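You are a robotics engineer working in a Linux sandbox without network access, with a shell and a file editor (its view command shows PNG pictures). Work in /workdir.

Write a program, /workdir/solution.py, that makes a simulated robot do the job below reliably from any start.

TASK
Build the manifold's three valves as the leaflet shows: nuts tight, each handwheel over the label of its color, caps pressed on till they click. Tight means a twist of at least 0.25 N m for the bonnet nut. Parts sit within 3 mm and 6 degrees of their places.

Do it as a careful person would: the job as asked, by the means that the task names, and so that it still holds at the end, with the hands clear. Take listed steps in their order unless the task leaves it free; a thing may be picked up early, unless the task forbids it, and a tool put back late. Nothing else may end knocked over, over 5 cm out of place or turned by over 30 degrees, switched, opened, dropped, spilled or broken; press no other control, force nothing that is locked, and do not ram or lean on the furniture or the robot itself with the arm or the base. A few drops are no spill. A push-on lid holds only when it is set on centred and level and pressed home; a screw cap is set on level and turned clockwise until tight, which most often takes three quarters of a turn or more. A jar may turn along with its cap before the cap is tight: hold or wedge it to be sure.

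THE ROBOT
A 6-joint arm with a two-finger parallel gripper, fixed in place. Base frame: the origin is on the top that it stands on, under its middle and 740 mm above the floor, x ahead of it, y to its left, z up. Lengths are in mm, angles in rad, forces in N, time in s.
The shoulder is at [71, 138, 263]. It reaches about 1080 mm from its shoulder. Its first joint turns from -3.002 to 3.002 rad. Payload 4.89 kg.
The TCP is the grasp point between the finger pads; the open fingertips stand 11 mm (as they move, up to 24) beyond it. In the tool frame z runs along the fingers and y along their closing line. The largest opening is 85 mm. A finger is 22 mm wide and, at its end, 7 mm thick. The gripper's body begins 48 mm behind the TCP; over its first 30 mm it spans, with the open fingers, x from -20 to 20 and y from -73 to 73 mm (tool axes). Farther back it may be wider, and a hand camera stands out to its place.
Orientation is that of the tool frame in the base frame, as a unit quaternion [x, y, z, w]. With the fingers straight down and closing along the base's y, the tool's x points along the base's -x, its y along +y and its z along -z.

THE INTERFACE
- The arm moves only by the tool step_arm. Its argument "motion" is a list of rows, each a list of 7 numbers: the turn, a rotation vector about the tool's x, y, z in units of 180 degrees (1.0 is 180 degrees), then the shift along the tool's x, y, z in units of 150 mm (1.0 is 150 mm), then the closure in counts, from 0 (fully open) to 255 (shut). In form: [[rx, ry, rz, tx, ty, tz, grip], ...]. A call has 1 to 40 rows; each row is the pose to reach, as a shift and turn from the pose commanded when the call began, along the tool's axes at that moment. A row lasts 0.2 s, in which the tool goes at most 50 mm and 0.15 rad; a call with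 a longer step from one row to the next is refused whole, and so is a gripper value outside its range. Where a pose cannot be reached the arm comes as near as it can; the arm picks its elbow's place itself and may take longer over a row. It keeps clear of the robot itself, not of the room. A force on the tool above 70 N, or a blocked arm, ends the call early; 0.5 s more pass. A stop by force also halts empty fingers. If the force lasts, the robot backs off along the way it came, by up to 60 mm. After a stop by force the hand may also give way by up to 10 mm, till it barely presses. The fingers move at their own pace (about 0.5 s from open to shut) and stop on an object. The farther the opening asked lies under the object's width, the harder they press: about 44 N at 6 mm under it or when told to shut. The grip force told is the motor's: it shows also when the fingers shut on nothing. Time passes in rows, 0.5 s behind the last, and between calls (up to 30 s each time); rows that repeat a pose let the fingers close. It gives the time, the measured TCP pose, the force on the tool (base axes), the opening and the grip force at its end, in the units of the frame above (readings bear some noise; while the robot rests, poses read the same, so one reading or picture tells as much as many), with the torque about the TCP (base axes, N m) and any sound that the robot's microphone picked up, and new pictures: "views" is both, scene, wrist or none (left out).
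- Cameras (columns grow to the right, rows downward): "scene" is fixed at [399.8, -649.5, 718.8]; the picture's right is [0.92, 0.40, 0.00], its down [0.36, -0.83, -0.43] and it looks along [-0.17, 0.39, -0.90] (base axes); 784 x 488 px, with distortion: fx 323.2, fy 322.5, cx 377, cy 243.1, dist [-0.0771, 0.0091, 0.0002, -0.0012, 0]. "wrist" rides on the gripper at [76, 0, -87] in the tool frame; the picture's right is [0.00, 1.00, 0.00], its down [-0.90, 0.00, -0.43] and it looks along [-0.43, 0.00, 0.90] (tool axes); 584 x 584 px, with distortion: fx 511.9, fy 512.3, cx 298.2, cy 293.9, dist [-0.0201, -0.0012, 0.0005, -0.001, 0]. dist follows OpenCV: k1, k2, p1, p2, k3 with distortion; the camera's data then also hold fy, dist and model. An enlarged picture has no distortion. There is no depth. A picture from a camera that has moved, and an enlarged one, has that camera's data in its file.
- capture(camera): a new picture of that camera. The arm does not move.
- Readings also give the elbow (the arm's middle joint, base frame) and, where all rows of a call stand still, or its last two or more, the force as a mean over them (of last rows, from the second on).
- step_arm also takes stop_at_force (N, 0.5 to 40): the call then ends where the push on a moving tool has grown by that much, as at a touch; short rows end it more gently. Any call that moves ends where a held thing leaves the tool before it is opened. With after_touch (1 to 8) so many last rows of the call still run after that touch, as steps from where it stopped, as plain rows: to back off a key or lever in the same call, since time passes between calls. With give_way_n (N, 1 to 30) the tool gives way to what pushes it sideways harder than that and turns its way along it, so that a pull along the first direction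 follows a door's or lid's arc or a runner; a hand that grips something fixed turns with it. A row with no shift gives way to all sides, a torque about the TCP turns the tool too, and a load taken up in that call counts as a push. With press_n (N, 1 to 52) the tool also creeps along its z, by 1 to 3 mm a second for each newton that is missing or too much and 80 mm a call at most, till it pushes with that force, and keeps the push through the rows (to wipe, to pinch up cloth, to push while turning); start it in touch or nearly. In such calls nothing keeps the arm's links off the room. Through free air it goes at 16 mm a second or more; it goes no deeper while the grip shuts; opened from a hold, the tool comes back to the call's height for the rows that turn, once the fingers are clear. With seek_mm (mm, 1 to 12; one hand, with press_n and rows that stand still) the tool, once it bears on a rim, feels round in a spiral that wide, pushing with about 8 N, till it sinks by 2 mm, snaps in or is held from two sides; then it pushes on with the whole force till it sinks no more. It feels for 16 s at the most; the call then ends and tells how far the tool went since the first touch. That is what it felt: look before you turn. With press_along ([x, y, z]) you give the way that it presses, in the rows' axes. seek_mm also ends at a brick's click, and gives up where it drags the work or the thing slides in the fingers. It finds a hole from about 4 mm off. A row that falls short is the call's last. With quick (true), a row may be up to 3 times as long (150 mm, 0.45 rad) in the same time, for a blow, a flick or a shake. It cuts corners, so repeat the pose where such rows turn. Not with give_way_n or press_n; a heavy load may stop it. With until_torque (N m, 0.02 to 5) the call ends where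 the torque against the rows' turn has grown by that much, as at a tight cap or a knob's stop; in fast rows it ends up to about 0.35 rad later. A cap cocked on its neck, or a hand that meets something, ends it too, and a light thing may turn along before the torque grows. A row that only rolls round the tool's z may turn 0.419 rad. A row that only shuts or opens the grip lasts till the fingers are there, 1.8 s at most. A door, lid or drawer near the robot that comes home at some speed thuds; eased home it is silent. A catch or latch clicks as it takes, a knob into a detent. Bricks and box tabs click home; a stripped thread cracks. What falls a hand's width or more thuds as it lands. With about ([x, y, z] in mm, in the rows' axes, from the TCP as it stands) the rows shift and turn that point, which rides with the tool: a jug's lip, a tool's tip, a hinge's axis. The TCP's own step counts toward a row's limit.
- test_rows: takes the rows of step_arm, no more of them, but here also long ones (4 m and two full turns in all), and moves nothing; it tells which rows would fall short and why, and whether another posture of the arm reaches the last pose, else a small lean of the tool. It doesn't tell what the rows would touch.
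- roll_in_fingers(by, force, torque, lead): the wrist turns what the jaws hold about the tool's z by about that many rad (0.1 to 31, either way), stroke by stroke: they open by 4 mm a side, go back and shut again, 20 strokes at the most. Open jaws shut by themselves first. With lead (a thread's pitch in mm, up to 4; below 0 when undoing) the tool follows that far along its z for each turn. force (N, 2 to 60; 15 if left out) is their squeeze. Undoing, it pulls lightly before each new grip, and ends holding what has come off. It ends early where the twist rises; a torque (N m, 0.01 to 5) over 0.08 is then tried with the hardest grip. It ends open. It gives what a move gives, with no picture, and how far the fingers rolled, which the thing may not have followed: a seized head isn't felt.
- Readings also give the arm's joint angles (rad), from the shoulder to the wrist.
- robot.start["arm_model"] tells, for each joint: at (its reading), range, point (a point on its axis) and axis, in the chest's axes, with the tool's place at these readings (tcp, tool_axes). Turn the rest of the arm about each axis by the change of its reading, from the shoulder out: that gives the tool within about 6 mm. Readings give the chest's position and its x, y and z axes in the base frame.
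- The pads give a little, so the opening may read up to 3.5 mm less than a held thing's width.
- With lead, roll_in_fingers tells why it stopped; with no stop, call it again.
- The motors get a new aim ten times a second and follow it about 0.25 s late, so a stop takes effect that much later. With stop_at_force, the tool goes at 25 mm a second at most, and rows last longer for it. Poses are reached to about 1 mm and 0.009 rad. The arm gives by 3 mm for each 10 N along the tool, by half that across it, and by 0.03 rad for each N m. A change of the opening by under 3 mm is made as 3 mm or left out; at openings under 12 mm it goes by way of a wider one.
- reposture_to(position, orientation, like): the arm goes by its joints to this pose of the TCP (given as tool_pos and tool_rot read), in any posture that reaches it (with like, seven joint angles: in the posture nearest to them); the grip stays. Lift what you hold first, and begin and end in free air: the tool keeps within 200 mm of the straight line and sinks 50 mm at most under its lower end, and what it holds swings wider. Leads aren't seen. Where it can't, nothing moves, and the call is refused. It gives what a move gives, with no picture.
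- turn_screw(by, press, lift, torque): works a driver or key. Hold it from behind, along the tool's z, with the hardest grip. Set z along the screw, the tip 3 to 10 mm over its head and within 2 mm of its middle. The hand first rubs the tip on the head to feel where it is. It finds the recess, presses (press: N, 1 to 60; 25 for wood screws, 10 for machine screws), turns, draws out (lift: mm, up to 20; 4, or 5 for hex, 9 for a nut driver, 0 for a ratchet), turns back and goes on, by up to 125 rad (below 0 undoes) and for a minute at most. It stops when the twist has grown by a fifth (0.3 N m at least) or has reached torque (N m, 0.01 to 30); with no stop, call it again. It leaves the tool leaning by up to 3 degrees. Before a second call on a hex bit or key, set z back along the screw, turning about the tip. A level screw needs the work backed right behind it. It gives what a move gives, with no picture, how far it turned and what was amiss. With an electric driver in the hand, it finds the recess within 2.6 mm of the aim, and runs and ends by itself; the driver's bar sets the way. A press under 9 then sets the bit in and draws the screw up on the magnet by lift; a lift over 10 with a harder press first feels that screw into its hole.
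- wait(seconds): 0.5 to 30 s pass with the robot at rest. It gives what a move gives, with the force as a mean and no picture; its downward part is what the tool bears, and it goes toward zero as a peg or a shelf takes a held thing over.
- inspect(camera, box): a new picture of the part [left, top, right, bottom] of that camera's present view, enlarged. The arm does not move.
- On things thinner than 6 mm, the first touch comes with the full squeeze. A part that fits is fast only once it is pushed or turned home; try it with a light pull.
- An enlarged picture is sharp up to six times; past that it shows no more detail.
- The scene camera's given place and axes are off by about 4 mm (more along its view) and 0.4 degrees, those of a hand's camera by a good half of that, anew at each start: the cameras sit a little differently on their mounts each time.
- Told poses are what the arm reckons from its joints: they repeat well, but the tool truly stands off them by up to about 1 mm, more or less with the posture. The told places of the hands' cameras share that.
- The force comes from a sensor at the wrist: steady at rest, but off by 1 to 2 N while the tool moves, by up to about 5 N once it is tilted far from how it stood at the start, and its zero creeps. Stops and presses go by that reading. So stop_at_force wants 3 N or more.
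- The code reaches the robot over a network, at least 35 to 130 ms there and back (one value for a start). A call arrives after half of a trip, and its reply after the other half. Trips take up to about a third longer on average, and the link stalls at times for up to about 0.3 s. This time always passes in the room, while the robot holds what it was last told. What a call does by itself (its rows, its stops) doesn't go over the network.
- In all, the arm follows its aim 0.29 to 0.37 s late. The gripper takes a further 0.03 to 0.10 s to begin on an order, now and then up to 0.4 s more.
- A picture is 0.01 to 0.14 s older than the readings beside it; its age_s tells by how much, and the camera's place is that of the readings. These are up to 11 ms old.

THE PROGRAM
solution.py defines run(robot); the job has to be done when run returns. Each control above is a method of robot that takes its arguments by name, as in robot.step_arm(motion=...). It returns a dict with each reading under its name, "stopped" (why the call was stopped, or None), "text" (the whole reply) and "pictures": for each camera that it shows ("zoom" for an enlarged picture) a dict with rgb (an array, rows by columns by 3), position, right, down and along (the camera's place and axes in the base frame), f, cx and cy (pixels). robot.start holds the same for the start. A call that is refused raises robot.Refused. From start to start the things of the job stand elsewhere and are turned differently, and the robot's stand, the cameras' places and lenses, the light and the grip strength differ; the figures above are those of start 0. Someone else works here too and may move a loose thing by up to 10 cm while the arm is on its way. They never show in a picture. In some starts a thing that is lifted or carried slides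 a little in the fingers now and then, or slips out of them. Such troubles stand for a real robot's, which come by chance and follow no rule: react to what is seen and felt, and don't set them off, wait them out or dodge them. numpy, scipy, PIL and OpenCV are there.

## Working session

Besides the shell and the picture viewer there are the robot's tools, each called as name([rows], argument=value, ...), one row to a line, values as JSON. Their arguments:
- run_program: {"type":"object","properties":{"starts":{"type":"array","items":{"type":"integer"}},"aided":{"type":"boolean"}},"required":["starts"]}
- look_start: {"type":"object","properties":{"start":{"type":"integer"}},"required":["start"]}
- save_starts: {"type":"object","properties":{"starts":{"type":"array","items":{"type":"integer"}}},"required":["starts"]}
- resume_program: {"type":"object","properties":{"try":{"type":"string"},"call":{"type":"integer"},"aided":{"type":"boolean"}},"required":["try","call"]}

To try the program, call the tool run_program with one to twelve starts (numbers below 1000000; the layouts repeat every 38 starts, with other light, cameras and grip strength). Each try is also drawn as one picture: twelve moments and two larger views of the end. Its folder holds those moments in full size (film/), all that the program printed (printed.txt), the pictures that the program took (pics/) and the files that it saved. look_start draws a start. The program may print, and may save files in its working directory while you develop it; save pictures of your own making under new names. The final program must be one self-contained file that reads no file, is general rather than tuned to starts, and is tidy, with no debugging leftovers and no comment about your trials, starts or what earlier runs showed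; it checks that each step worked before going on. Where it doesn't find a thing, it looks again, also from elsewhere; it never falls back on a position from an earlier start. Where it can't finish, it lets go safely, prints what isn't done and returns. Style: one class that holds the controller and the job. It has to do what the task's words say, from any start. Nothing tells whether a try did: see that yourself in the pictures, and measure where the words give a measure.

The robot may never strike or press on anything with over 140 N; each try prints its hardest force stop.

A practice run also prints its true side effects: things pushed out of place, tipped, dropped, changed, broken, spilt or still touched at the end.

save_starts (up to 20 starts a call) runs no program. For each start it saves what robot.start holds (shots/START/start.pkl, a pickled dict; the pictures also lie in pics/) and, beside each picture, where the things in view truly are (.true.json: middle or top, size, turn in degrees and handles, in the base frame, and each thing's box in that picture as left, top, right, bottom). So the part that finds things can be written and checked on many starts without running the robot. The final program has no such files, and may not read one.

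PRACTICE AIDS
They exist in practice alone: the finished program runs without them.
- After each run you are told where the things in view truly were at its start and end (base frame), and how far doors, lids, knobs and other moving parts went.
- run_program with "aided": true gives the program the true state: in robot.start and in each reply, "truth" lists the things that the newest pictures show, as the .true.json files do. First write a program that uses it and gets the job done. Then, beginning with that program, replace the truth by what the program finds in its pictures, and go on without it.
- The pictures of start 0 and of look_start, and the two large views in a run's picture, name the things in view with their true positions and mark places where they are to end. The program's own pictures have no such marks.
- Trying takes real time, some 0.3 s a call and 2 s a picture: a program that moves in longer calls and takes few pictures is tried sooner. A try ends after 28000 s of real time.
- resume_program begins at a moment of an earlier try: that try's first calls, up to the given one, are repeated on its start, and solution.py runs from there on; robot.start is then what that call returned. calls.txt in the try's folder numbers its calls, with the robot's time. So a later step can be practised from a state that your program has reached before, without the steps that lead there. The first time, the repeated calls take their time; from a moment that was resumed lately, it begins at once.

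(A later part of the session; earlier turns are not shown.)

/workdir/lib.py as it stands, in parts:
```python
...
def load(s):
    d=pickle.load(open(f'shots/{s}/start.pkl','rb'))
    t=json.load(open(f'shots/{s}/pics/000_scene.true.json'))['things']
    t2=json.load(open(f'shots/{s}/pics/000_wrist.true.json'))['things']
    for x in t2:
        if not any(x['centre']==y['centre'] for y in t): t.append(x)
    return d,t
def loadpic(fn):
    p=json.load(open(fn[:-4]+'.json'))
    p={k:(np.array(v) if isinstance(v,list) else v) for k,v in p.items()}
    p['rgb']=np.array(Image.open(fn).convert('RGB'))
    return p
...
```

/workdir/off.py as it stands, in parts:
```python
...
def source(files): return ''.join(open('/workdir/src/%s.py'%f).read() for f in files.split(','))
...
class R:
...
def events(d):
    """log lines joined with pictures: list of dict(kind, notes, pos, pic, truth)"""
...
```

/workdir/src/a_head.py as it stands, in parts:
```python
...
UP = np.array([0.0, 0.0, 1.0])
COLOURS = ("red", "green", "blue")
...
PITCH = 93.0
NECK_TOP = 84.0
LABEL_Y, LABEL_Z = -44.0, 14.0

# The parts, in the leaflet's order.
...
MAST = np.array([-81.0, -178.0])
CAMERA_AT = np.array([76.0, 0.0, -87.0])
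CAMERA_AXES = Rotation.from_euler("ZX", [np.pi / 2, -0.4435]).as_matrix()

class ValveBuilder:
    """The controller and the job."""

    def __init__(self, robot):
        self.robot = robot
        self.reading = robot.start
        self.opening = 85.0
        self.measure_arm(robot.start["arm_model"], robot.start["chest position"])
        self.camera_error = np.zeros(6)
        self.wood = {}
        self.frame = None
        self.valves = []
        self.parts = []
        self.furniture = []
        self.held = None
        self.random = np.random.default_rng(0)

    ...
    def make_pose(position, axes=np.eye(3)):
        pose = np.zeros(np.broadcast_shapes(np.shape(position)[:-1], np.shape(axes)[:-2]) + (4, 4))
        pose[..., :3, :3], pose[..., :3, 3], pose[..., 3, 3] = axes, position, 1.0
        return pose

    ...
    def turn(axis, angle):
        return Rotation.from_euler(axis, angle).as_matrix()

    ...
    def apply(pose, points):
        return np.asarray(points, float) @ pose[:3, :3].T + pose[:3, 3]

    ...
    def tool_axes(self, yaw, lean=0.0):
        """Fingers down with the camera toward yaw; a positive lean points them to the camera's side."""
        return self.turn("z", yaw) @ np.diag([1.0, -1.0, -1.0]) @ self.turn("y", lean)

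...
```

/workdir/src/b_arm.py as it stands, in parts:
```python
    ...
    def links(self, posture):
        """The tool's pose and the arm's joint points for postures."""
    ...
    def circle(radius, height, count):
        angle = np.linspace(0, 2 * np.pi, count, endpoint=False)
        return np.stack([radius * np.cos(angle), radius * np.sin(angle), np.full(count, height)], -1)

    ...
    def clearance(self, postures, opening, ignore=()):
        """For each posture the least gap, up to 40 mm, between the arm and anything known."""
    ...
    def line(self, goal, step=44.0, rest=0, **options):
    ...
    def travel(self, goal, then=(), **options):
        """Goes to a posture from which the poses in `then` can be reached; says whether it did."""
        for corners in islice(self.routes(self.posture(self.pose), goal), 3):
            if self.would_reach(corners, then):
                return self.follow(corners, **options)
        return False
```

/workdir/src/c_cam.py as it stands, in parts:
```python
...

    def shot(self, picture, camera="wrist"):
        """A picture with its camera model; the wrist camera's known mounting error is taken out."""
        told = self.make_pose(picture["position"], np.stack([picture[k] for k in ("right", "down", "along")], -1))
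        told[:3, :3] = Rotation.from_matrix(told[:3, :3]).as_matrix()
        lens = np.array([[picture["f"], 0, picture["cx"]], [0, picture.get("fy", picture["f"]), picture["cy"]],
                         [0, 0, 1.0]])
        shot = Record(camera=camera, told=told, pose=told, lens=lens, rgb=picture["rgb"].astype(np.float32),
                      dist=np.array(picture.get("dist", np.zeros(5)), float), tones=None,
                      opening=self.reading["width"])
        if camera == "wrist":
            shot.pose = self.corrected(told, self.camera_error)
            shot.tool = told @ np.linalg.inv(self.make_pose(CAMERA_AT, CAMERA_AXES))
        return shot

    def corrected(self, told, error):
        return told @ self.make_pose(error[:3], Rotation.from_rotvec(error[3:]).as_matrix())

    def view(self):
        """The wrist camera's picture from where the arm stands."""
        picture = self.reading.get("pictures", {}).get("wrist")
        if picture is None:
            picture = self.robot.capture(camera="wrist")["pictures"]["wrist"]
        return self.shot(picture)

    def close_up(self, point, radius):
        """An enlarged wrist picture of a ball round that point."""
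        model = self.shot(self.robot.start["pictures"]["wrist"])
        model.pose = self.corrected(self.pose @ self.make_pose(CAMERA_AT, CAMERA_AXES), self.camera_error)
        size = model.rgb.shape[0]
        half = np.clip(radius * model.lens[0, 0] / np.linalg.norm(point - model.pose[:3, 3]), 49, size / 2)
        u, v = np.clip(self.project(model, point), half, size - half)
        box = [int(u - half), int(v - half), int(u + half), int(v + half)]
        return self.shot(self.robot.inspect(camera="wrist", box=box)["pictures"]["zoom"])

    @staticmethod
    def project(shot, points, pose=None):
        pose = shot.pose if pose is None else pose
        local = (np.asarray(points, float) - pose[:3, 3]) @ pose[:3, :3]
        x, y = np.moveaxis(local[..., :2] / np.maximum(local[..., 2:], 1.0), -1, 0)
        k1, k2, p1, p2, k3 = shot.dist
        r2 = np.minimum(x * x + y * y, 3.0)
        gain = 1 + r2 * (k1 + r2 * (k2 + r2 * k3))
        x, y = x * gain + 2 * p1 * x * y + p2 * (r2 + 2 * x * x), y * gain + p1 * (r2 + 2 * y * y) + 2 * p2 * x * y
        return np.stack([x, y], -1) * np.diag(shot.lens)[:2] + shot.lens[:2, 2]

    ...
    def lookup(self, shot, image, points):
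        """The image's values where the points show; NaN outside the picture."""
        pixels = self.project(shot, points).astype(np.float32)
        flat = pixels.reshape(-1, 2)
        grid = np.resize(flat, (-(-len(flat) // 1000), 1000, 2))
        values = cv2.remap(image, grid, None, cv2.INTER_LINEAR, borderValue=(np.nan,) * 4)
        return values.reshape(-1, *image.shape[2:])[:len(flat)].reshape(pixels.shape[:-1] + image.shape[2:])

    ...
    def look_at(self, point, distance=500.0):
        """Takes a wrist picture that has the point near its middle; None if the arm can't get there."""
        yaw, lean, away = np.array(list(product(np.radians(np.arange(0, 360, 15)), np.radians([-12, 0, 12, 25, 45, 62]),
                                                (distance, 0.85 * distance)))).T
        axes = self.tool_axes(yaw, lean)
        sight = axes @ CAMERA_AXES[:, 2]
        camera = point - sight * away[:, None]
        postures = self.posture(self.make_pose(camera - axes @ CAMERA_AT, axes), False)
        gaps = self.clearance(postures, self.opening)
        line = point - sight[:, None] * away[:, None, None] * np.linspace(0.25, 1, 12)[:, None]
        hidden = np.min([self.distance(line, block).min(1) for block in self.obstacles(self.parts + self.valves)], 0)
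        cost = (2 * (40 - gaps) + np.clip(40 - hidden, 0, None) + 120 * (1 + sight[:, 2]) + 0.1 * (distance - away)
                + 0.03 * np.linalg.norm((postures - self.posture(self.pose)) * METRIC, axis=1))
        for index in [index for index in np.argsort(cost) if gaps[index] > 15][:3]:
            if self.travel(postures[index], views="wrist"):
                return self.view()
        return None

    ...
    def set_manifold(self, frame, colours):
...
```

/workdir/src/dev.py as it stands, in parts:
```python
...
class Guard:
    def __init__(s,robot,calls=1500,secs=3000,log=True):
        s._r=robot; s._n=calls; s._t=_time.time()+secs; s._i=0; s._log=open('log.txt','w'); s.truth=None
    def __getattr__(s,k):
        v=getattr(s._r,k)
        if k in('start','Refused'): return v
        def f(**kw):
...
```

View /tmp/s.png

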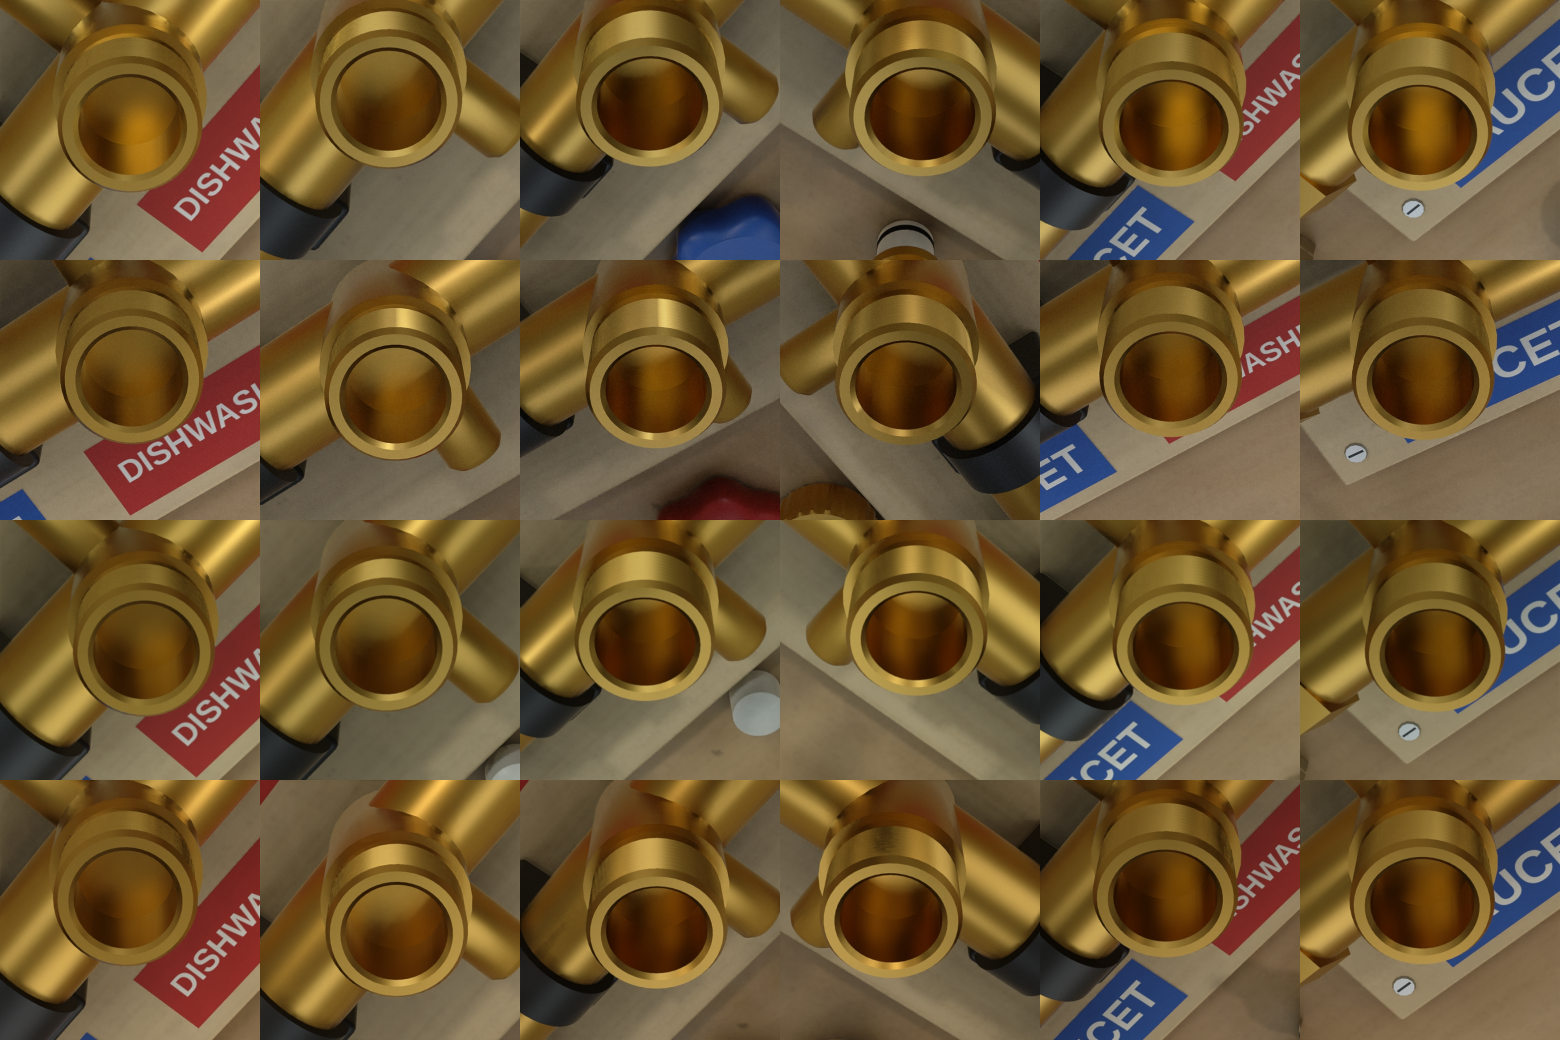

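```bash
cd /workdir; python3 - <<'E'
s=open('src/a_head.py').read()
a=s.index('CAMERA_AT ='); b=s.index('\n\nclass ValveBuilder')
s=s[:a].rstrip('\n')+'\n'+s[b:]
s=s.replace("        self.camera_error = np.zeros(6)\n","""        self.mount = np.linalg.inv(self.pose) @ self.told_place(robot.start["pictures"]["wrist"])
        self.camera = self.mount
""")
s=s.replace("NECK_TOP = 84.0\n","NECK_TOP = 84.0\nNECK_RINGS = (11.4, 13.8)\n")
open('src/a_head.py','w').write(s)
s=open('src/c_cam.py').read()
a=s.index('    def shot('); b=s.index('    def view(')
s=s[:a]+'''    def told_place(self, picture):
        axes = np.stack([picture[name] for name in ("right", "down", "along")], -1)
        return self.make_pose(picture["position"], Rotation.from_matrix(axes).as_matrix())

    def shot(self, picture, camera="wrist"):
        """A picture with its camera model. The wrist camera is placed from the tool, as calibrated."""
        lens = np.array([[picture["f"], 0, picture["cx"]], [0, picture.get("fy", picture["f"]), picture["cy"]],
                         [0, 0, 1.0]])
        shot = Record(camera=camera, pose=self.told_place(picture), lens=lens, rgb=picture["rgb"].astype(np.float32),
                      dist=np.array(picture.get("dist", np.zeros(5)), float), tones=None,
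                      opening=self.reading["width"])
        if camera == "wrist":
            shot.tool = self.make_pose(self.reading["tool_pos"], shot.pose[:3, :3] @ self.mount[:3, :3].T)
            shot.pose = shot.tool @ self.camera
        return shot

'''+s[b:]
s=s.replace("model.pose = self.corrected(self.pose @ self.make_pose(CAMERA_AT, CAMERA_AXES), self.camera_error)","model.pose = self.pose @ self.camera")
s=s.replace("CAMERA_AXES[:, 2]","self.camera[:3, 2]").replace("axes @ CAMERA_AT","axes @ self.camera[:3, 3]")
s=s.replace('''    def project(shot, points, pose=None):
        pose = shot.pose if pose is None else pose
        local = (np.asarray(points, float) - pose[:3, 3]) @ pose[:3, :3]''','''    def project(shot, points):
        local = (np.asarray(points, float) - shot.pose[:3, 3]) @ shot.pose[:3, :3]''')
open('src/c_cam.py','w').write(s)
E
cat > src/d_fit.py <<'E'

    # ------------------------------------------------------------------ fitting outlines to pictures

    @staticmethod
    def edges(shot, blur):
        """The picture's edges as a field of doubled angles; faint and strong edges count nearly alike."""
        level = np.log(cv2.GaussianBlur(shot.rgb, (0, 0), blur) + 10)
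        dx, dy = (cv2.Sobel(level, cv2.CV_32F, *order) * blur / 8 for order in ((1, 0), (0, 1)))
        xx, yy, xy = ((a * b).sum(2) for a, b in ((dx, dx), (dy, dy), (dx, dy)))
        strength = np.sqrt(xx + yy) + 1e-6
        peak = cv2.dilate(strength, np.ones((2 * int(1.3 * blur + 0.5) + 1,) * 2))
        return np.stack([xx - yy, 2 * xy], -1) / (strength * (peak + 0.03))[..., None]

    def matcher(self, shot, lines, pose, blur):
        """A function that scores (up to 1) how well lines, [point, tangent] each, show at poses near this one."""
        points = self.apply(pose, lines[:, 0])
        tangent = self.project(shot, points + lines[:, 1] @ pose[:3, :3].T) - self.project(shot, points)
        angle = 2 * np.arctan2(tangent[:, 1], tangent[:, 0])
        wanted = -np.stack([np.cos(angle), np.sin(angle)], -1)
        scale = shot.lens[0, 0] / np.linalg.norm(pose[:3, 3] - shot.pose[:3, 3])
        field = self.edges(shot, max(0.9, blur * scale))

        def score(poses):
            placed = lines[:, 0] @ np.swapaxes(poses[:, :3, :3], 1, 2) + poses[:, None, :3, 3]
            return np.nan_to_num(self.lookup(shot, field, placed) * wanted).sum(-1).mean(-1)

        return score

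    @staticmethod
    def grid(spans, counts):
        return np.array(list(product(*[np.linspace(-span, span, count) for span, count in zip(spans, counts)])))

    def climb(self, score, start, steps, rounds=5):
        """The nearby top of a function that scores many parameter sets at once: (parameters, score)."""
        best, pattern = np.array(start, float), self.grid(steps, [5] * len(steps))
        for shrink in 0.6 ** np.arange(rounds):
            scores = score(best + shrink * pattern)
            best = best + shrink * pattern[scores.argmax()]
        return best, scores.max()

    def ring_lines(self, radius, height, count):
        points = self.circle(radius, height, count)
        return np.stack([points, np.cross(UP, points) / radius], 1)

    # ------------------------------------------------------------------ necks and camera calibration

    def find_neck(self, shot, guess):
        """The middle of a neck's top ring as this one picture shows it, or None."""
        lines = np.vstack([self.ring_lines(radius, 0.0, 60) for radius in NECK_RINGS])
        score = self.matcher(shot, lines, self.make_pose(guess), 0.4)
        tried = guess + self.grid((11, 11, 0), (56, 56, 1))
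        start = tried[score(self.make_pose(tried)).argmax()]
        score = self.matcher(shot, lines, self.make_pose(start), 0.2)
        sight = (start - shot.pose[:3, 3]) / np.linalg.norm(start - shot.pose[:3, 3])
        axes = np.array([shot.pose[:3, 0], shot.pose[:3, 1], sight])
        shift, quality = self.climb(lambda shifts: score(self.make_pose(start + shifts @ axes)), [0, 0, 0], (0.5, 0.5, 4), 7)
        return start + shift @ axes if quality > 0.4 else None

    def measure_necks(self):
        """Rolls the hand over each neck; the necks' seeming motion tells how the camera really sits."""
        sightings = []
        plan = [(1, 200, -1.55), (1, 200, 1.55), (1, 120, 1.55), (1, 120, -1.55),
                (0, 120, -1.55), (0, 120, 1.55), (2, 120, 1.55), (2, 120, -1.55)]
        self.opening = 85.0
        for index, height, roll in plan:
            neck = self.valves[index].neck
            for posture in self.upright_postures([*neck[:2], height], roll):
                if self.travel(posture):
                    self.line(self.links(posture).pose, rest=1)
                    shot = self.close_up(neck, 27)
                    seen = self.find_neck(shot, neck)
                    if seen is not None:
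                        sightings.append((index, shot.tool, self.apply(np.linalg.inv(shot.pose), seen)))
                    break
        self.calibrate(sightings)

    def upright_postures(self, position, roll):
        """Free postures with the fingers straight down at that point, nearest to that roll first."""
        poses = self.make_pose(position, self.tool_axes(np.radians(np.arange(0, 360, 20))))
        postures = self.posture(np.concatenate([poses, poses]), np.repeat([False, True], len(poses)))
        flipped, gaps = postures[:, 4] > np.pi / 2, self.clearance(postures, self.opening)
        turned = np.abs(np.angle(np.exp(1j * (postures[:, 5] + np.pi * flipped - roll))))
        return [postures[index] for index in np.argsort(turned + 0.8 * flipped) if gaps[index] > 8][:2]

    def calibrate(self, sightings):
        """Finds the camera's place on the hand and the necks' places that agree with all sightings."""
        if len(sightings) < 5 or len({index for index, _, _ in sightings}) < 3:
            raise RuntimeError("the valves' necks could not be measured")
        guesses = np.array([valve.neck for valve in self.valves])

        def unpack(numbers):
            camera = self.mount @ self.make_pose(numbers[:3], Rotation.from_rotvec(numbers[3:6] / 300).as_matrix())
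            return camera, guesses + np.c_[numbers[7:].reshape(3, 2), np.full(3, numbers[6])]

        def misfit(numbers):
            camera, necks = unpack(numbers)
            errors = [numbers[:7] / [2, 2, 3, 1.2, 1.2, 1.2, 0.7]]
            for index, tool, seen in sightings:
                local = self.apply(np.linalg.inv(tool @ camera), necks[index])
                errors.append((local[:2] * seen[2] / local[2] - seen[:2]) / 0.15)
                errors.append([(local[2] - seen[2]) / (0.005 * seen[2])])
            return np.concatenate(errors)

        result = least_squares(misfit, np.zeros(13), loss="soft_l1", f_scale=2.0)
        self.note("calibration", result.x, result.fun[7:])
        self.camera, necks = unpack(result.x)
        along = necks[2] - necks[0]
        frame = self.make_pose([*necks[1, :2], 0.0], self.turn("z", np.arctan2(along[1], along[0])))
        self.frame = frame
        for valve, neck in zip(self.valves, necks):
            valve.neck = neck
E
cat >> off.py <<'E'
def start_of(d):
    s=int(d.rstrip('/').split('start')[1])
    st=dict(load(0)[0]); 
    if s<28: return load(s)[0]
    st['pictures']={'wrist':loadpic(d+'/pics/000_wrist.png'),'scene':loadpic(d+'/pics/000_scene.png')}
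    l=open(d+'/log.txt').readline(); st.update(ast.literal_eval(l[2:]))
    return st
def shot_of(b,e):
    b.reading=dict(b.reading,tool_pos=e['pos'],width=e['width']); return b.shot(loadpic(e['fn']))
E
python3 - <<'E'
s=open('/workdir/src/dev.py').read()
s=s.replace("s.truth=None\n","s.truth=None\n        s._log.write('# '+repr({k:robot.start[k] for k in ('tool_pos','tool_rot','width','joint angles','chest position','arm_model')})+'\\n')\n")
open('/workdir/src/dev.py','w').write(s)
E
cat > t5.py <<'E'
from off import *
exec(source('a_head,b_arm,c_cam,d_fit'))
class B(ValveBuilder):
    def note(s,*a): print('  ',a[0],a[1].round(1).tolist(),'\n    rms',np.sqrt((a[2].reshape(-1,3)**2).mean(0)).round(1),a[2].reshape(-1,3)[:,2].round(1))
for d in sorted(glob.glob('runs/015_*')):
    r=R(); r.start=start_of(d); b=B(r); ev=events(d); print(d)
    n=[x for e in ev for x in e['notes'] if x.startswith('frame')][0]; xy=ast.literal_eval(n[6:n.index(']')+1]); yaw=float(n[n.index(']')+1:].split()[0])
    b.set_manifold(b.make_pose([*xy,0],b.turn('z',np.radians(yaw))),COLOURS); S=[]
    for e in ev:
        if 'zoom' not in e['fn']: continue
        sh=shot_of(b,e); i=int(np.argmin([np.linalg.norm(v.neck[:2]-e['pos'][:2]) for v in b.valves]))
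        seen=b.find_neck(sh,b.valves[i].neck)
        if seen is None: print('miss',e['fn']); continue
        S.append((i,sh.tool,b.apply(np.linalg.inv(sh.pose),seen)))
    b.calibrate(S); N=np.array([v.neck for v in b.valves]); print('    ',N[1].round(2),np.linalg.norm(np.diff(N,axis=0),axis=1).round(2),(N[0]+N[2]-2*N[1]).round(2))
E
time python3 t5.py
```

```text
runs/015_start10
   calibration [-1.1, 0.2, -4.5, -1.4, 0.2, 0.2, -0.2, 1.7, 1.5, 1.6, -0.5, 1.6, -2.7] 
    rms [0.5 0.4 0.5] [-1.  -1.1 -0.  -0.2  0.  -0.   0.4 -0.1  0.4]
     [300.57 575.05  83.84] [94.99 95.18] [ 0.   -0.19  0.  ]
runs/015_start14
   calibration [-0.1, -2.1, -2.0, -0.4, -0.5, -0.3, -0.0, 0.7, -2.7, -1.4, -2.8, -3.3, -3.2] 
    rms [1.  0.7 0.6] [-1.3 -1.2 -0.1  0.2  0.1  0.5 -0.1 -0.2  0.4]
     [ 474.85 -299.16   83.98] [95.1 94.9] [ 0.2  -0.21  0.  ]
runs/015_start17
   calibration [0.7, 0.6, -3.1, 2.0, -0.7, -0.3, -0.2, 2.1, 0.3, 0.6, 1.6, -0.8, 3.3] 
    rms [0.5 2.  5.3] [-3.6 -3.8  6.5 -4.2  6.2 -4.8 -4.9  6.9  6.1]
     [ 159.29 -512.63   83.78] [95.01 95.14] [0.06 0.24 0.  ]
runs/015_start18
   calibration [-0.0, 0.7, 0.7, -0.5, -0.7, -0.3, 0.0, 0.6, -1.7, -0.4, -0.1, -2.0, 1.7] 
    rms [0.3 0.4 0.5] [-1.  -0.9 -0.1  0.5  0.4 -0.3 -0.   0.3  0.2]
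     [  89.3  -513.41   84.  ] [94.83 95.36] [-0.47  0.28  0.  ]
runs/015_start21
   calibration [-1.0, -2.6, -3.1, -1.5, -0.1, 0.1, -0.0, 0.7, -3.0, -0.6, -1.5, -1.9, -0.2] 
    rms [0.6 0.6 0.5] [-0.7 -1.2 -0.3  0.2  0.2  0.1  0.3 -0.2 -0.2]
     [  87.69 -512.33   83.96] [95.02 94.85] [ 0.08 -0.17  0.  ]
runs/015_start23
   calibration [0.3, 0.2, -0.1, -0.5, 0.8, 0.3, -0.0, 0.5, 2.8, -1.5, 3.1, -3.6, 3.4] 
    rms [0.2 0.7 0.5] [-0.7 -1.2 -0.1  0.3  0.   0.2  0.2  0.1  0.1]
     [ 425.01 -300.44   83.95] [95.   95.12] [-0.13  0.03  0.  ]
runs/015_start26
   calibration [-1.0, -2.8, -3.3, -1.0, 0.1, 0.2, -0.1, -0.3, -3.3, -2.4, -3.3, -4.5, -3.2] 
    rms [0.4 1.3 0.6] [-1.1 -1.2 -0.2  0.  -0.   0.1  0.1  0.2  0.2]
     [ 374.76 -200.21   83.95] [95.05 95.09] [-0.04  0.15  0.  ]
runs/015_start6
   calibration [-0.7, 0.4, -0.5, -2.4, 0.8, 0.4, -0.0, 3.6, -2.0, 2.5, -0.2, 1.5, 1.5] 
    rms [0.3 0.7 0.6] [-1.  -1.3 -0.   0.1 -0.1  0.1 -0.   0.   0.5]
     [ 123.2  -547.56   83.95] [95.06 94.89] [ 0.13 -0.1   0.  ]
real	0m12.849s
user	0m11.819s
sys	0m0.855s
```

```bash
cd /workdir && wc -l src/*.py && cat src/a_head.py src/b_arm.py
```

```text
   98 src/a_head.py
  326 src/b_arm.py
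  166 src/c_cam.py
  111 src/d_fit.py
   23 src/dev.py
   73 src/dev_aided.py
  238 src/f_job.py
    5 src/r_collect.py
   24 src/r_probe.py
 1064 total
"""Builds the manifold's three valves in the leaflet's order.

Lengths are in mm, angles in rad, forces in N. A pose is a 4 x 4 matrix in the base frame.
"""
from itertools import islice, permutations, product
from types import SimpleNamespace as Record

import cv2
import numpy as np
from scipy.ndimage import minimum_filter1d
from scipy.optimize import least_squares
from scipy.spatial.transform import Rotation

UP = np.array([0.0, 0.0, 1.0])
COLOURS = ("red", "green", "blue")

# The manifold, in its own frame: origin on the bench under the middle neck, x along the pipe.
PITCH = 93.0
NECK_TOP = 84.0
NECK_RINGS = (11.4, 13.8)
LABEL_Y, LABEL_Z = -44.0, 14.0

# The parts, in the leaflet's order.
#   radius, height  the outline
#   width, hold     what the pads close on, and how high the fingertips then stand over the part's foot
#   entry, on, seat height of its foot where it first meets the valve, where it stays by itself, and at home
#   push            the most that it is pushed with while in the fingers
#   span, face      opening for pressing it from above, and the height on the part that the tips then meet
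SHAPES = {
    "cartridge": Record(radius=13.0, height=64.0, width=16.0, hold=23.0, entry=84.0, on=76.0, seat=66.0,
                        push=45, span=19.0, face=22.0),
    "nut": Record(radius=19.5, height=16.0, width=39.0, hold=2.5, entry=130.0, on=85.0, seat=76.0,
                  push=10, span=22.0, face=16.0),
    "cover": Record(radius=24.5, height=22.0, width=48.5, hold=3.0, entry=130.0, on=79.0, seat=74.0,
                    push=10, span=22.0, face=22.0),
    "wheel": Record(radius=27.5, height=16.0, width=53.0, hold=2.5, entry=130.0, on=116.0, seat=106.0,
                    push=14, span=22.0, face=16.0),
    "cap": Record(radius=9.0, height=16.0, width=18.0, hold=4.0, entry=130.0, on=126.0, seat=122.0,
                  push=14, span=0.0, face=16.0),
}
NUT_TORQUE = 0.45
RETREATS = [(75, 0), (40, 40), (0, 65), (40, 0), (20, 22), (0, 35), (50, -10)]

# How far the fingertips stand beyond the TCP, by opening.
TIP_REACH = ([0, 16, 32, 42, 52, 65, 85], [24.0, 23.9, 23.1, 22.0, 20.4, 17.4, 10.6])
METRIC = np.array([500.0, 1.0, 1.0, 260.0, 260.0, 100.0])  # mm moved per unit of each number of a posture
MAST = np.array([-81.0, -178.0])


class ValveBuilder:
    """The controller and the job."""

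    def __init__(self, robot):
        self.robot = robot
        self.reading = robot.start
        self.opening = 85.0
        self.measure_arm(robot.start["arm_model"], robot.start["chest position"])
        self.mount = np.linalg.inv(self.pose) @ self.told_place(robot.start["pictures"]["wrist"])
        self.camera = self.mount
        self.wood = {}
        self.frame = None
        self.valves = []
        self.parts = []
        self.furniture = []
        self.held = None
        self.random = np.random.default_rng(0)

    # ------------------------------------------------------------------ geometry

    @staticmethod
    def make_pose(position, axes=np.eye(3)):
        pose = np.zeros(np.broadcast_shapes(np.shape(position)[:-1], np.shape(axes)[:-2]) + (4, 4))
        pose[..., :3, :3], pose[..., :3, 3], pose[..., 3, 3] = axes, position, 1.0
        return pose

    @staticmethod
    def turn(axis, angle):
        return Rotation.from_euler(axis, angle).as_matrix()

    @staticmethod
    def apply(pose, points):
        return np.asarray(points, float) @ pose[:3, :3].T + pose[:3, 3]

    @staticmethod
    def shifted(pose, shift):
        pose = pose.copy()
        pose[..., :3, 3] += shift
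        return pose

    def tool_axes(self, yaw, lean=0.0):
        """Fingers down with the camera toward yaw; a positive lean points them to the camera's side."""
        return self.turn("z", yaw) @ np.diag([1.0, -1.0, -1.0]) @ self.turn("y", lean)

    def on_manifold(self, x, y, z=0.0):
        return self.apply(self.frame, np.stack(np.broadcast_arrays(x, y, z), -1))

    def in_manifold_frame(self, points):
        return self.apply(np.linalg.inv(self.frame), points)

    # ------------------------------------------------------------------ arm model

    def measure_arm(self, model, chest):
        base, _, _, elbow, wrist1, wrist2, wrist3 = np.array(model["point"]) + chest
        across, roll_axis = np.array(model["axis"][1]), np.array(model["axis"][6])
        wrist3 = wrist3 + roll_axis * ((wrist2 - wrist3) @ roll_axis)
        self.base = base
        self.upper_arm = np.linalg.norm(np.cross(elbow - base, across))
        self.forearm = np.linalg.norm(np.cross(wrist1 - elbow, across))
        self.side_offset = (wrist2 - base) @ across
        self.wrist_link = np.linalg.norm(wrist3 - wrist2)
        self.hand_length = np.linalg.norm(np.array(model["tcp"]) + chest - wrist3)
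        self.longest = self.upper_arm + self.forearm - 8.0

    @staticmethod
    def arm_plane(azimuth):
        cos, sin, zero = np.cos(azimuth), np.sin(azimuth), np.zeros_like(azimuth)
        return np.stack([cos, sin, zero], -1), np.stack([-sin, cos, zero], -1)

    def posture(self, pose, flipped=None):
        """Pose to [azimuth, wrist radius, wrist height, pitch, side lean, roll], the wrist flipped or not.

        Straight lines in these numbers stay within reach and within the joints' ranges.
        """
        flipped = self.flipped if flipped is None else flipped
        x, z = pose[..., :3, 0], pose[..., :3, 2]
        wrist = pose[..., :3, 3] - self.hand_length * z - self.base
        radius = np.maximum(np.hypot(wrist[..., 0], wrist[..., 1]), self.side_offset)
        azimuth = np.arctan2(wrist[..., 1], wrist[..., 0]) - np.arcsin(self.side_offset / radius)
        out, across = self.arm_plane(azimuth)
        pitch = np.arctan2((z * out).sum(-1), -z[..., 2]) - np.pi * flipped
        link = np.cos(pitch)[..., None] * out + np.sin(pitch)[..., None] * UP
        wrist = wrist - self.wrist_link * link
        roll = np.arctan2(-(np.cross(link, x) * z).sum(-1), -(link * x).sum(-1))
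        lean = np.arcsin(np.clip((z * across).sum(-1), -1, 1))
        return np.stack([azimuth, (wrist * out).sum(-1), wrist[..., 2], pitch,
                         np.where(flipped, np.pi - lean, lean), roll], -1)

    def links(self, posture):
        """The tool's pose and the arm's joint points for postures."""
        _, radius, height, pitch, lean, roll = np.moveaxis(posture[..., None], -2, 0)
        out, across = self.arm_plane(posture[..., 0])
        link = np.cos(pitch) * out + np.sin(pitch) * UP
        z = np.cos(lean) * (np.sin(pitch) * out - np.cos(pitch) * UP) + np.sin(lean) * across
        x = -np.cos(roll) * link - np.sin(roll) * np.cross(z, link)
        wrist1 = self.base + radius * out + height * UP
        wrist2 = wrist1 + self.side_offset * across
        tcp = wrist2 + self.wrist_link * link + self.hand_length * z
        span = np.maximum(np.hypot(radius, height), 1.0)
        rise = np.arctan2(height, radius) + np.arccos(np.clip(
            (self.upper_arm ** 2 + span ** 2 - self.forearm ** 2) / (2 * self.upper_arm * span), -1, 1))
        elbow = self.base + self.upper_arm * (np.cos(rise) * out + np.sin(rise) * UP)
        pose = self.make_pose(tcp, np.stack([x, np.cross(z, x), z], -1))
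        droop = np.arctan2((elbow - wrist1)[..., 2], ((wrist1 - elbow) * out).sum(-1))
        return Record(pose=pose, elbow=elbow, wrist1=wrist1, wrist2=wrist2, link=link, across=across,
                      bend=np.pi / 2 + droop + pitch[..., 0])

    def in_reach(self, posture, arm):
        azimuth, radius, height, _, lean, roll = np.moveaxis(posture, -1, 0)
        span = np.hypot(radius, height)
        return ((span < self.longest) & (span > 135) & (radius > 40) & (np.abs(azimuth) < 2.9)
                & (arm.bend > -1.08) & (arm.bend < 4.68) & (np.abs(roll) < 2.97)
                & (np.abs(np.pi / 2 - lean) < 2.85) & ((np.abs(np.pi / 2 - lean) > 0.3) | (height > 100)))

    @staticmethod
    def tip_reach(opening):
        return float(np.interp(opening, *TIP_REACH))

    def hand_spheres(self, opening):
        """The hand as spheres [x, y, z, radius] in the tool frame; the first twelve are the fingertips."""
        tip, half = self.tip_reach(opening), opening / 2
        sides = (-1, 1)
        spheres = [(x, s * (half + 3.5), tip - z, 4.5) for s in sides for x in (-7, 0, 7) for z in (4.5, 12)]
        spheres += [(x, s * (half + 8), tip - z, 8) for s in sides for x in (-4, 4) for z in (24, 36)]
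        spheres += [(x, s * (half + 17), tip - 52, 15) for s in sides for x in (-6, 6)]
        spheres += [(0, s * (opening / 8 + 44), -66, 21) for s in sides]
        spheres += [(0, 0, -z, 42) for z in (92, 120, 150, 180, 210, 242, 265)]
        spheres += [(85, 0, -102, 28), (52, 0, -125, 16)]
        if self.held is not None:
            shape = SHAPES[self.held.kind]
            rim = self.circle(shape.radius - 8, 4.0, 8)
            spheres += [(*point, 8) for point in self.apply(self.held.in_hand, rim)]
        return np.array(spheres, float)

    @staticmethod
    def circle(radius, height, count):
        angle = np.linspace(0, 2 * np.pi, count, endpoint=False)
        return np.stack([radius * np.cos(angle), radius * np.sin(angle), np.full(count, height)], -1)

    def block(self, centre, half, rounding=0.0, axes=np.eye(3)):
        """An obstacle: a box whose upright edges are grown by a rounding."""
        return Record(pose=self.make_pose(centre, axes), half=np.array(half, float), rounding=rounding)

    def column(self, foot, radius, height):
        return self.block([foot[0], foot[1], height / 2], [0, 0, height / 2], radius)

    @staticmethod
    def distance(points, block):
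        local = np.abs((points - block.pose[:3, 3]) @ block.pose[:3, :3]) - block.half
        flat = np.linalg.norm(np.maximum(local[..., :2], 0), axis=-1)
        flat += np.minimum(local[..., :2].max(-1), 0) - block.rounding
        both = np.stack([flat, local[..., 2]], -1)
        return np.linalg.norm(np.maximum(both, 0), axis=-1) + np.minimum(both.max(-1), 0)

    def obstacles(self, ignore=()):
        blocks = [self.block([10, -42, 88], [138, 170, 14]), self.column([0, 0], 100, 80),
                  self.column(self.base, 72, 335), self.column(MAST, 26, 1000), self.column(MAST, 42, 115)] + self.furniture
        for valve in self.valves:
            if not any(valve is other for other in ignore):
                blocks += [self.column(valve.neck, radius, top) for radius, top in valve.outline]
        for part in self.parts:
            if part is not self.held and not any(part is other for other in ignore):
                blocks += self.outline(part)
        return blocks

    def outline(self, part):
        shape = SHAPES[part.kind]
        centre = self.apply(part.pose, [0, 0, shape.height / 2])
        return [self.block(centre, [0, 0, shape.height / 2], shape.radius, part.pose[:3, :3])]

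    def gap_to_mast(self, arm):
        """Seen from above: how far the arm's links stay from the mast on the robot's plate."""
        forward = (arm.wrist1 - arm.elbow) / self.forearm
        limbs = [(self.base + 138 * arm.across, arm.elbow + 138 * arm.across, 56),
                 (arm.elbow + 35 * arm.across, arm.elbow + 160 * arm.across, 101),
                 (arm.elbow, arm.elbow + 100 * forward, 78), (arm.elbow, arm.wrist1, 56),
                 (arm.wrist1 - 60 * forward, arm.wrist1, 87)]
        gaps = []
        for a, b, radius in limbs:
            limb, mast = (b - a)[..., :2], MAST - a[..., :2]
            part = np.clip((limb * mast).sum(-1) / ((limb * limb).sum(-1) + 1e-9), 0, 1)
            gaps.append(np.linalg.norm(mast - part[..., None] * limb, axis=-1) - radius)
        return np.min(gaps, 0)

    def clearance(self, postures, opening, ignore=()):
        """For each posture the least gap, up to 40 mm, between the arm and anything known."""
        flat = postures.reshape(-1, 6)
        arm, hand = self.links(flat), self.hand_spheres(opening)
        hand_points = hand[:, :3] @ np.swapaxes(arm.pose[:, :3, :3], 1, 2) + arm.pose[:, None, :3, 3]
        arm_points = [arm.wrist1 + (arm.elbow - arm.wrist1) * part for part in (0.0, 0.15, 0.3, 0.5)]
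        arm_points += [arm.wrist1 + offset * arm.across for offset in (-25, 45, 90)]
        arm_points += [arm.wrist2 + offset * arm.link for offset in (-20, 10, 45)]
        points = np.concatenate([hand_points, np.stack(arm_points, 1)], 1)
        radii = np.r_[hand[:, 3], np.full(len(arm_points), 45.0)]
        lowest = points[..., 2] - radii
        gap = np.minimum(lowest[:, radii > 10].min(1), 40.0)
        gap = np.where(self.in_reach(flat, arm), np.minimum(gap, 2 * self.gap_to_mast(arm) + 2), -1000.0)
        for part in (0.0, 0.12, 0.25, 0.4, 0.6):
            centre = self.base + (arm.elbow - self.base) * part + 140 * arm.across
            gaps = np.linalg.norm(points - centre[:, None], axis=-1) - radii - (68 if part == 0 else 52)
            gap = np.minimum(gap, gaps.min(1))
        for block in self.obstacles(ignore):
            extent = np.abs(block.pose[:3, :3]) @ (block.half + [block.rounding, block.rounding, 0]) + 40
            live = np.flatnonzero(gap > -25)
            near = (np.abs(points[live] - block.pose[:3, 3]) < extent + radii[:, None]).all(-1)
            which, sphere = np.nonzero(near)
            np.minimum.at(gap, live[which], self.distance(points[live[which], sphere], block) - radii[sphere])
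        return gap.reshape(postures.shape[:-1])

    # ------------------------------------------------------------------ motion

    @property
    def pose(self):
        return self.make_pose(self.reading["tool_pos"], Rotation.from_quat(self.reading["tool_rot"]).as_matrix())

    @property
    def flipped(self):
        return self.reading["joint angles"][5] < 0

    def rows(self, poses):
        local = np.linalg.inv(self.pose) @ np.array(poses)
        turns = Rotation.from_matrix(local[:, :3, :3]).as_rotvec() / np.pi
        for before, turn in zip(turns, turns[1:]):
            if np.linalg.norm(turn - before) > 1.0:
                turn -= 2 * turn / np.linalg.norm(turn)
        closure = np.full((len(local), 1), np.clip(255 * (1 - self.opening / 85), 0, 255))
        return np.hstack([turns, local[:, :3, 3] / 150, closure]).tolist()

    def send(self, poses, **options):
        """Moves through the poses; says whether the move ran to its end."""
        self.reading = self.robot.step_arm(motion=self.rows(poses), **options)
        return not self.reading["stopped"] and "out of reach" not in self.reading["text"]

    def line(self, goal, step=44.0, rest=0, **options):
        start = self.pose
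        turn = Rotation.from_matrix(start[:3, :3].T @ goal[:3, :3]).as_rotvec()
        shift = goal[:3, 3] - start[:3, 3]
        count = int(np.ceil(max(min(np.linalg.norm(shift) / step, 36), np.linalg.norm(turn) / 0.13, 1)))
        part = np.arange(1, count + 1)[:, None] / count
        poses = self.make_pose(start[:3, 3] + part * shift,
                               start[:3, :3] @ Rotation.from_rotvec(part * turn).as_matrix())
        return self.send(list(poses) + [goal] * rest, **options)

    def nudge(self, shift, **options):
        return self.line(self.shifted(self.pose, shift), **options)

    def jaws(self, opening, rest=0):
        self.opening = float(np.clip(opening, 0, 85))
        self.line(self.pose, rest=rest)

    def sample(self, corners, spacing):
        """Postures along straight legs, so close that no step is longer than that part of a row."""
        path = []
        for a, b in zip(corners, corners[1:]):
            poses = self.links(np.linspace(a, b, 21)).pose
            moves = np.linalg.inv(poses[:-1]) @ poses[1:]
            shift = max(np.linalg.norm(moves[:, :3, 3], axis=1).max(), np.abs((b - a) * METRIC).max() / 20) / 44
            turn = Rotation.from_matrix(moves[:, :3, :3]).magnitude().max() / 0.13
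            count = int(np.ceil(20 * max(shift, turn) / spacing - 0.01))
            path += list(np.linspace(a, b, count + 1)[1:])
        return np.array(path or [corners[-1]])

    def room_check(self, ends, margin):
        """A test of postures on a way between two ends: clear by the margin, and over the loose parts."""
        end_gaps, end_tcps = self.clearance(ends, self.opening), self.links(ends).pose[:, :3, 3]
        hand = self.hand_spheres(self.opening)
        tallest = max([self.top_of(part) for part in self.parts if part is not self.held] + [25.0])
        cruise = tallest + 10 + (hand[:, 2] + hand[:, 3]).max()

        def check(postures):
            away = np.linalg.norm((postures[..., None, :] - ends) * METRIC, axis=-1)
            need = np.minimum(margin, (np.clip(end_gaps, -20, None) - 2 + 0.05 * away).min(-1))
            tcp = self.links(postures).pose[..., None, :3, 3]
            aside = np.linalg.norm((tcp - end_tcps)[..., :2], axis=-1)
            floor = np.minimum(cruise, (end_tcps[:, 2] - 8 + 0.3 * aside).min(-1))
            return (self.clearance(postures, self.opening) > need) & (tcp[..., 0, 2] > floor)

        return check

    def raised(self, posture, height, pull_in):
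        posture = posture.copy()
        posture[2] += max(0.0, height - self.links(posture).pose[2, 3])
        posture[1] = min(max(posture[1] - pull_in, min(posture[1], 330.0)),
                         np.sqrt(max((self.longest - 1) ** 2 - posture[2] ** 2, 0.0)))
        return posture

    def routes(self, a, b):
        """Yields free ways between two postures: up, across and down if that will do, else by a search."""
        ends = np.array([a, b])
        check = self.room_check(ends, 25)
        for height, pull_in in product((0, 130, 190, 250, 330, 400), (0, 120)):
            corners = [a, self.raised(a, height, pull_in), self.raised(b, height, pull_in), b]
            if check(self.sample(corners, 0.3)).all():
                yield corners
        for margin in (16, 6):
            check = self.room_check(ends, margin)
            corners = self.search(ends, check)
            if corners:
                yield self.straightened(corners, check)

    def search(self, ends, check):
        """Grows a tree of free postures from each end until the two meet."""
        trees = [Record(nodes=end[None], parents=[None]) for end in ends]
        spread = np.array([0.5, 250, 250, 0.8, 0.8, 0.7])
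        for turn in range(160):
            tree, other = trees[turn % 2], trees[1 - turn % 2]
            aims = self.random.integers(len(other.nodes), size=10)
            near = tree.nodes[self.random.integers(len(tree.nodes), size=25)]
            targets = np.vstack([other.nodes[aims], near + self.random.normal(size=near.shape) * 90 / METRIC,
                                 self.random.uniform(ends.min(0) - spread, ends.max(0) + spread, (15, 6))])
            distances = np.linalg.norm((targets[:, None] - tree.nodes) * METRIC, axis=-1)
            origins, lengths = distances.argmin(1), distances.min(1) + 1e-6
            part = np.minimum(np.arange(1, 13) * 11 / lengths[:, None], 1.0)[..., None]
            tried = tree.nodes[origins, None] * (1 - part) + targets[:, None] * part
            steps = check(tried).cumprod(1).sum(1)
            for index, aim in enumerate(aims):
                if steps[index] and part[index, steps[index] - 1] == 1.0:
                    way = self.branch(tree, origins[index])[::-1] + self.branch(other, aim)
                    return way[::-1] if turn % 2 else way
            grown = np.flatnonzero(steps)
            tree.nodes = np.vstack([tree.nodes, tried[grown, steps[grown] - 1]])
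            tree.parents += list(origins[grown])
        return None

    @staticmethod
    def branch(tree, index):
        way = []
        while index is not None:
            way.append(tree.nodes[index])
            index = tree.parents[index]
        return way

    def straightened(self, corners, check):
        way, index = [corners[0]], 0
        while index < len(corners) - 1:
            index = next((ahead for ahead in range(len(corners) - 1, index + 1, -1)
                          if check(self.sample([corners[index], corners[ahead]], 0.2)).all()), index + 1)
            way.append(corners[index])
        return way

    def top_of(self, part):
        shape = SHAPES[part.kind]
        return shape.height if abs(part.pose[2, 2]) > 0.9 else 2 * shape.radius

    def would_reach(self, corners, then):
        for spacing in (2.0, 3.0, 4.5, 7.0):
            poses = list(self.links(self.sample(corners, spacing)).pose) + list(then)
            if len(poses) <= 40:
                try:
                    return "would fall short" not in self.robot.test_rows(motion=self.rows(poses))
                except self.robot.Refused:
                    return False
        return False

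    def follow(self, corners, **options):
        """Moves along the way, slowly and guarded where room is short; says whether it got to the end."""
        path = self.sample(corners, 0.2)
        gaps = minimum_filter1d(self.clearance(path, self.opening), 11)
        ticks = np.cumsum(np.ceil(4 / np.clip(gaps / 32, 0.2, 1)).astype(int))
        keep = np.diff(ticks // 20, prepend=0) > 0
        keep[-1] = True
        poses, gaps = list(self.links(path[keep]).pose), gaps[keep]
        for first in range(0, len(poses), 18):
            chunk, guard = poses[first:first + 18], {"stop_at_force": 14} if gaps[first:first + 18].min() < 10 else {}
            if first + 18 >= len(poses):
                return self.send(chunk + chunk[-1:], **guard, **options)
            if not self.send(chunk, **guard):
                return False

    def travel(self, goal, then=(), **options):
        """Goes to a posture from which the poses in `then` can be reached; says whether it did."""
        for corners in islice(self.routes(self.posture(self.pose), goal), 3):
            if self.would_reach(corners, then):
                return self.follow(corners, **options)
        return False
```

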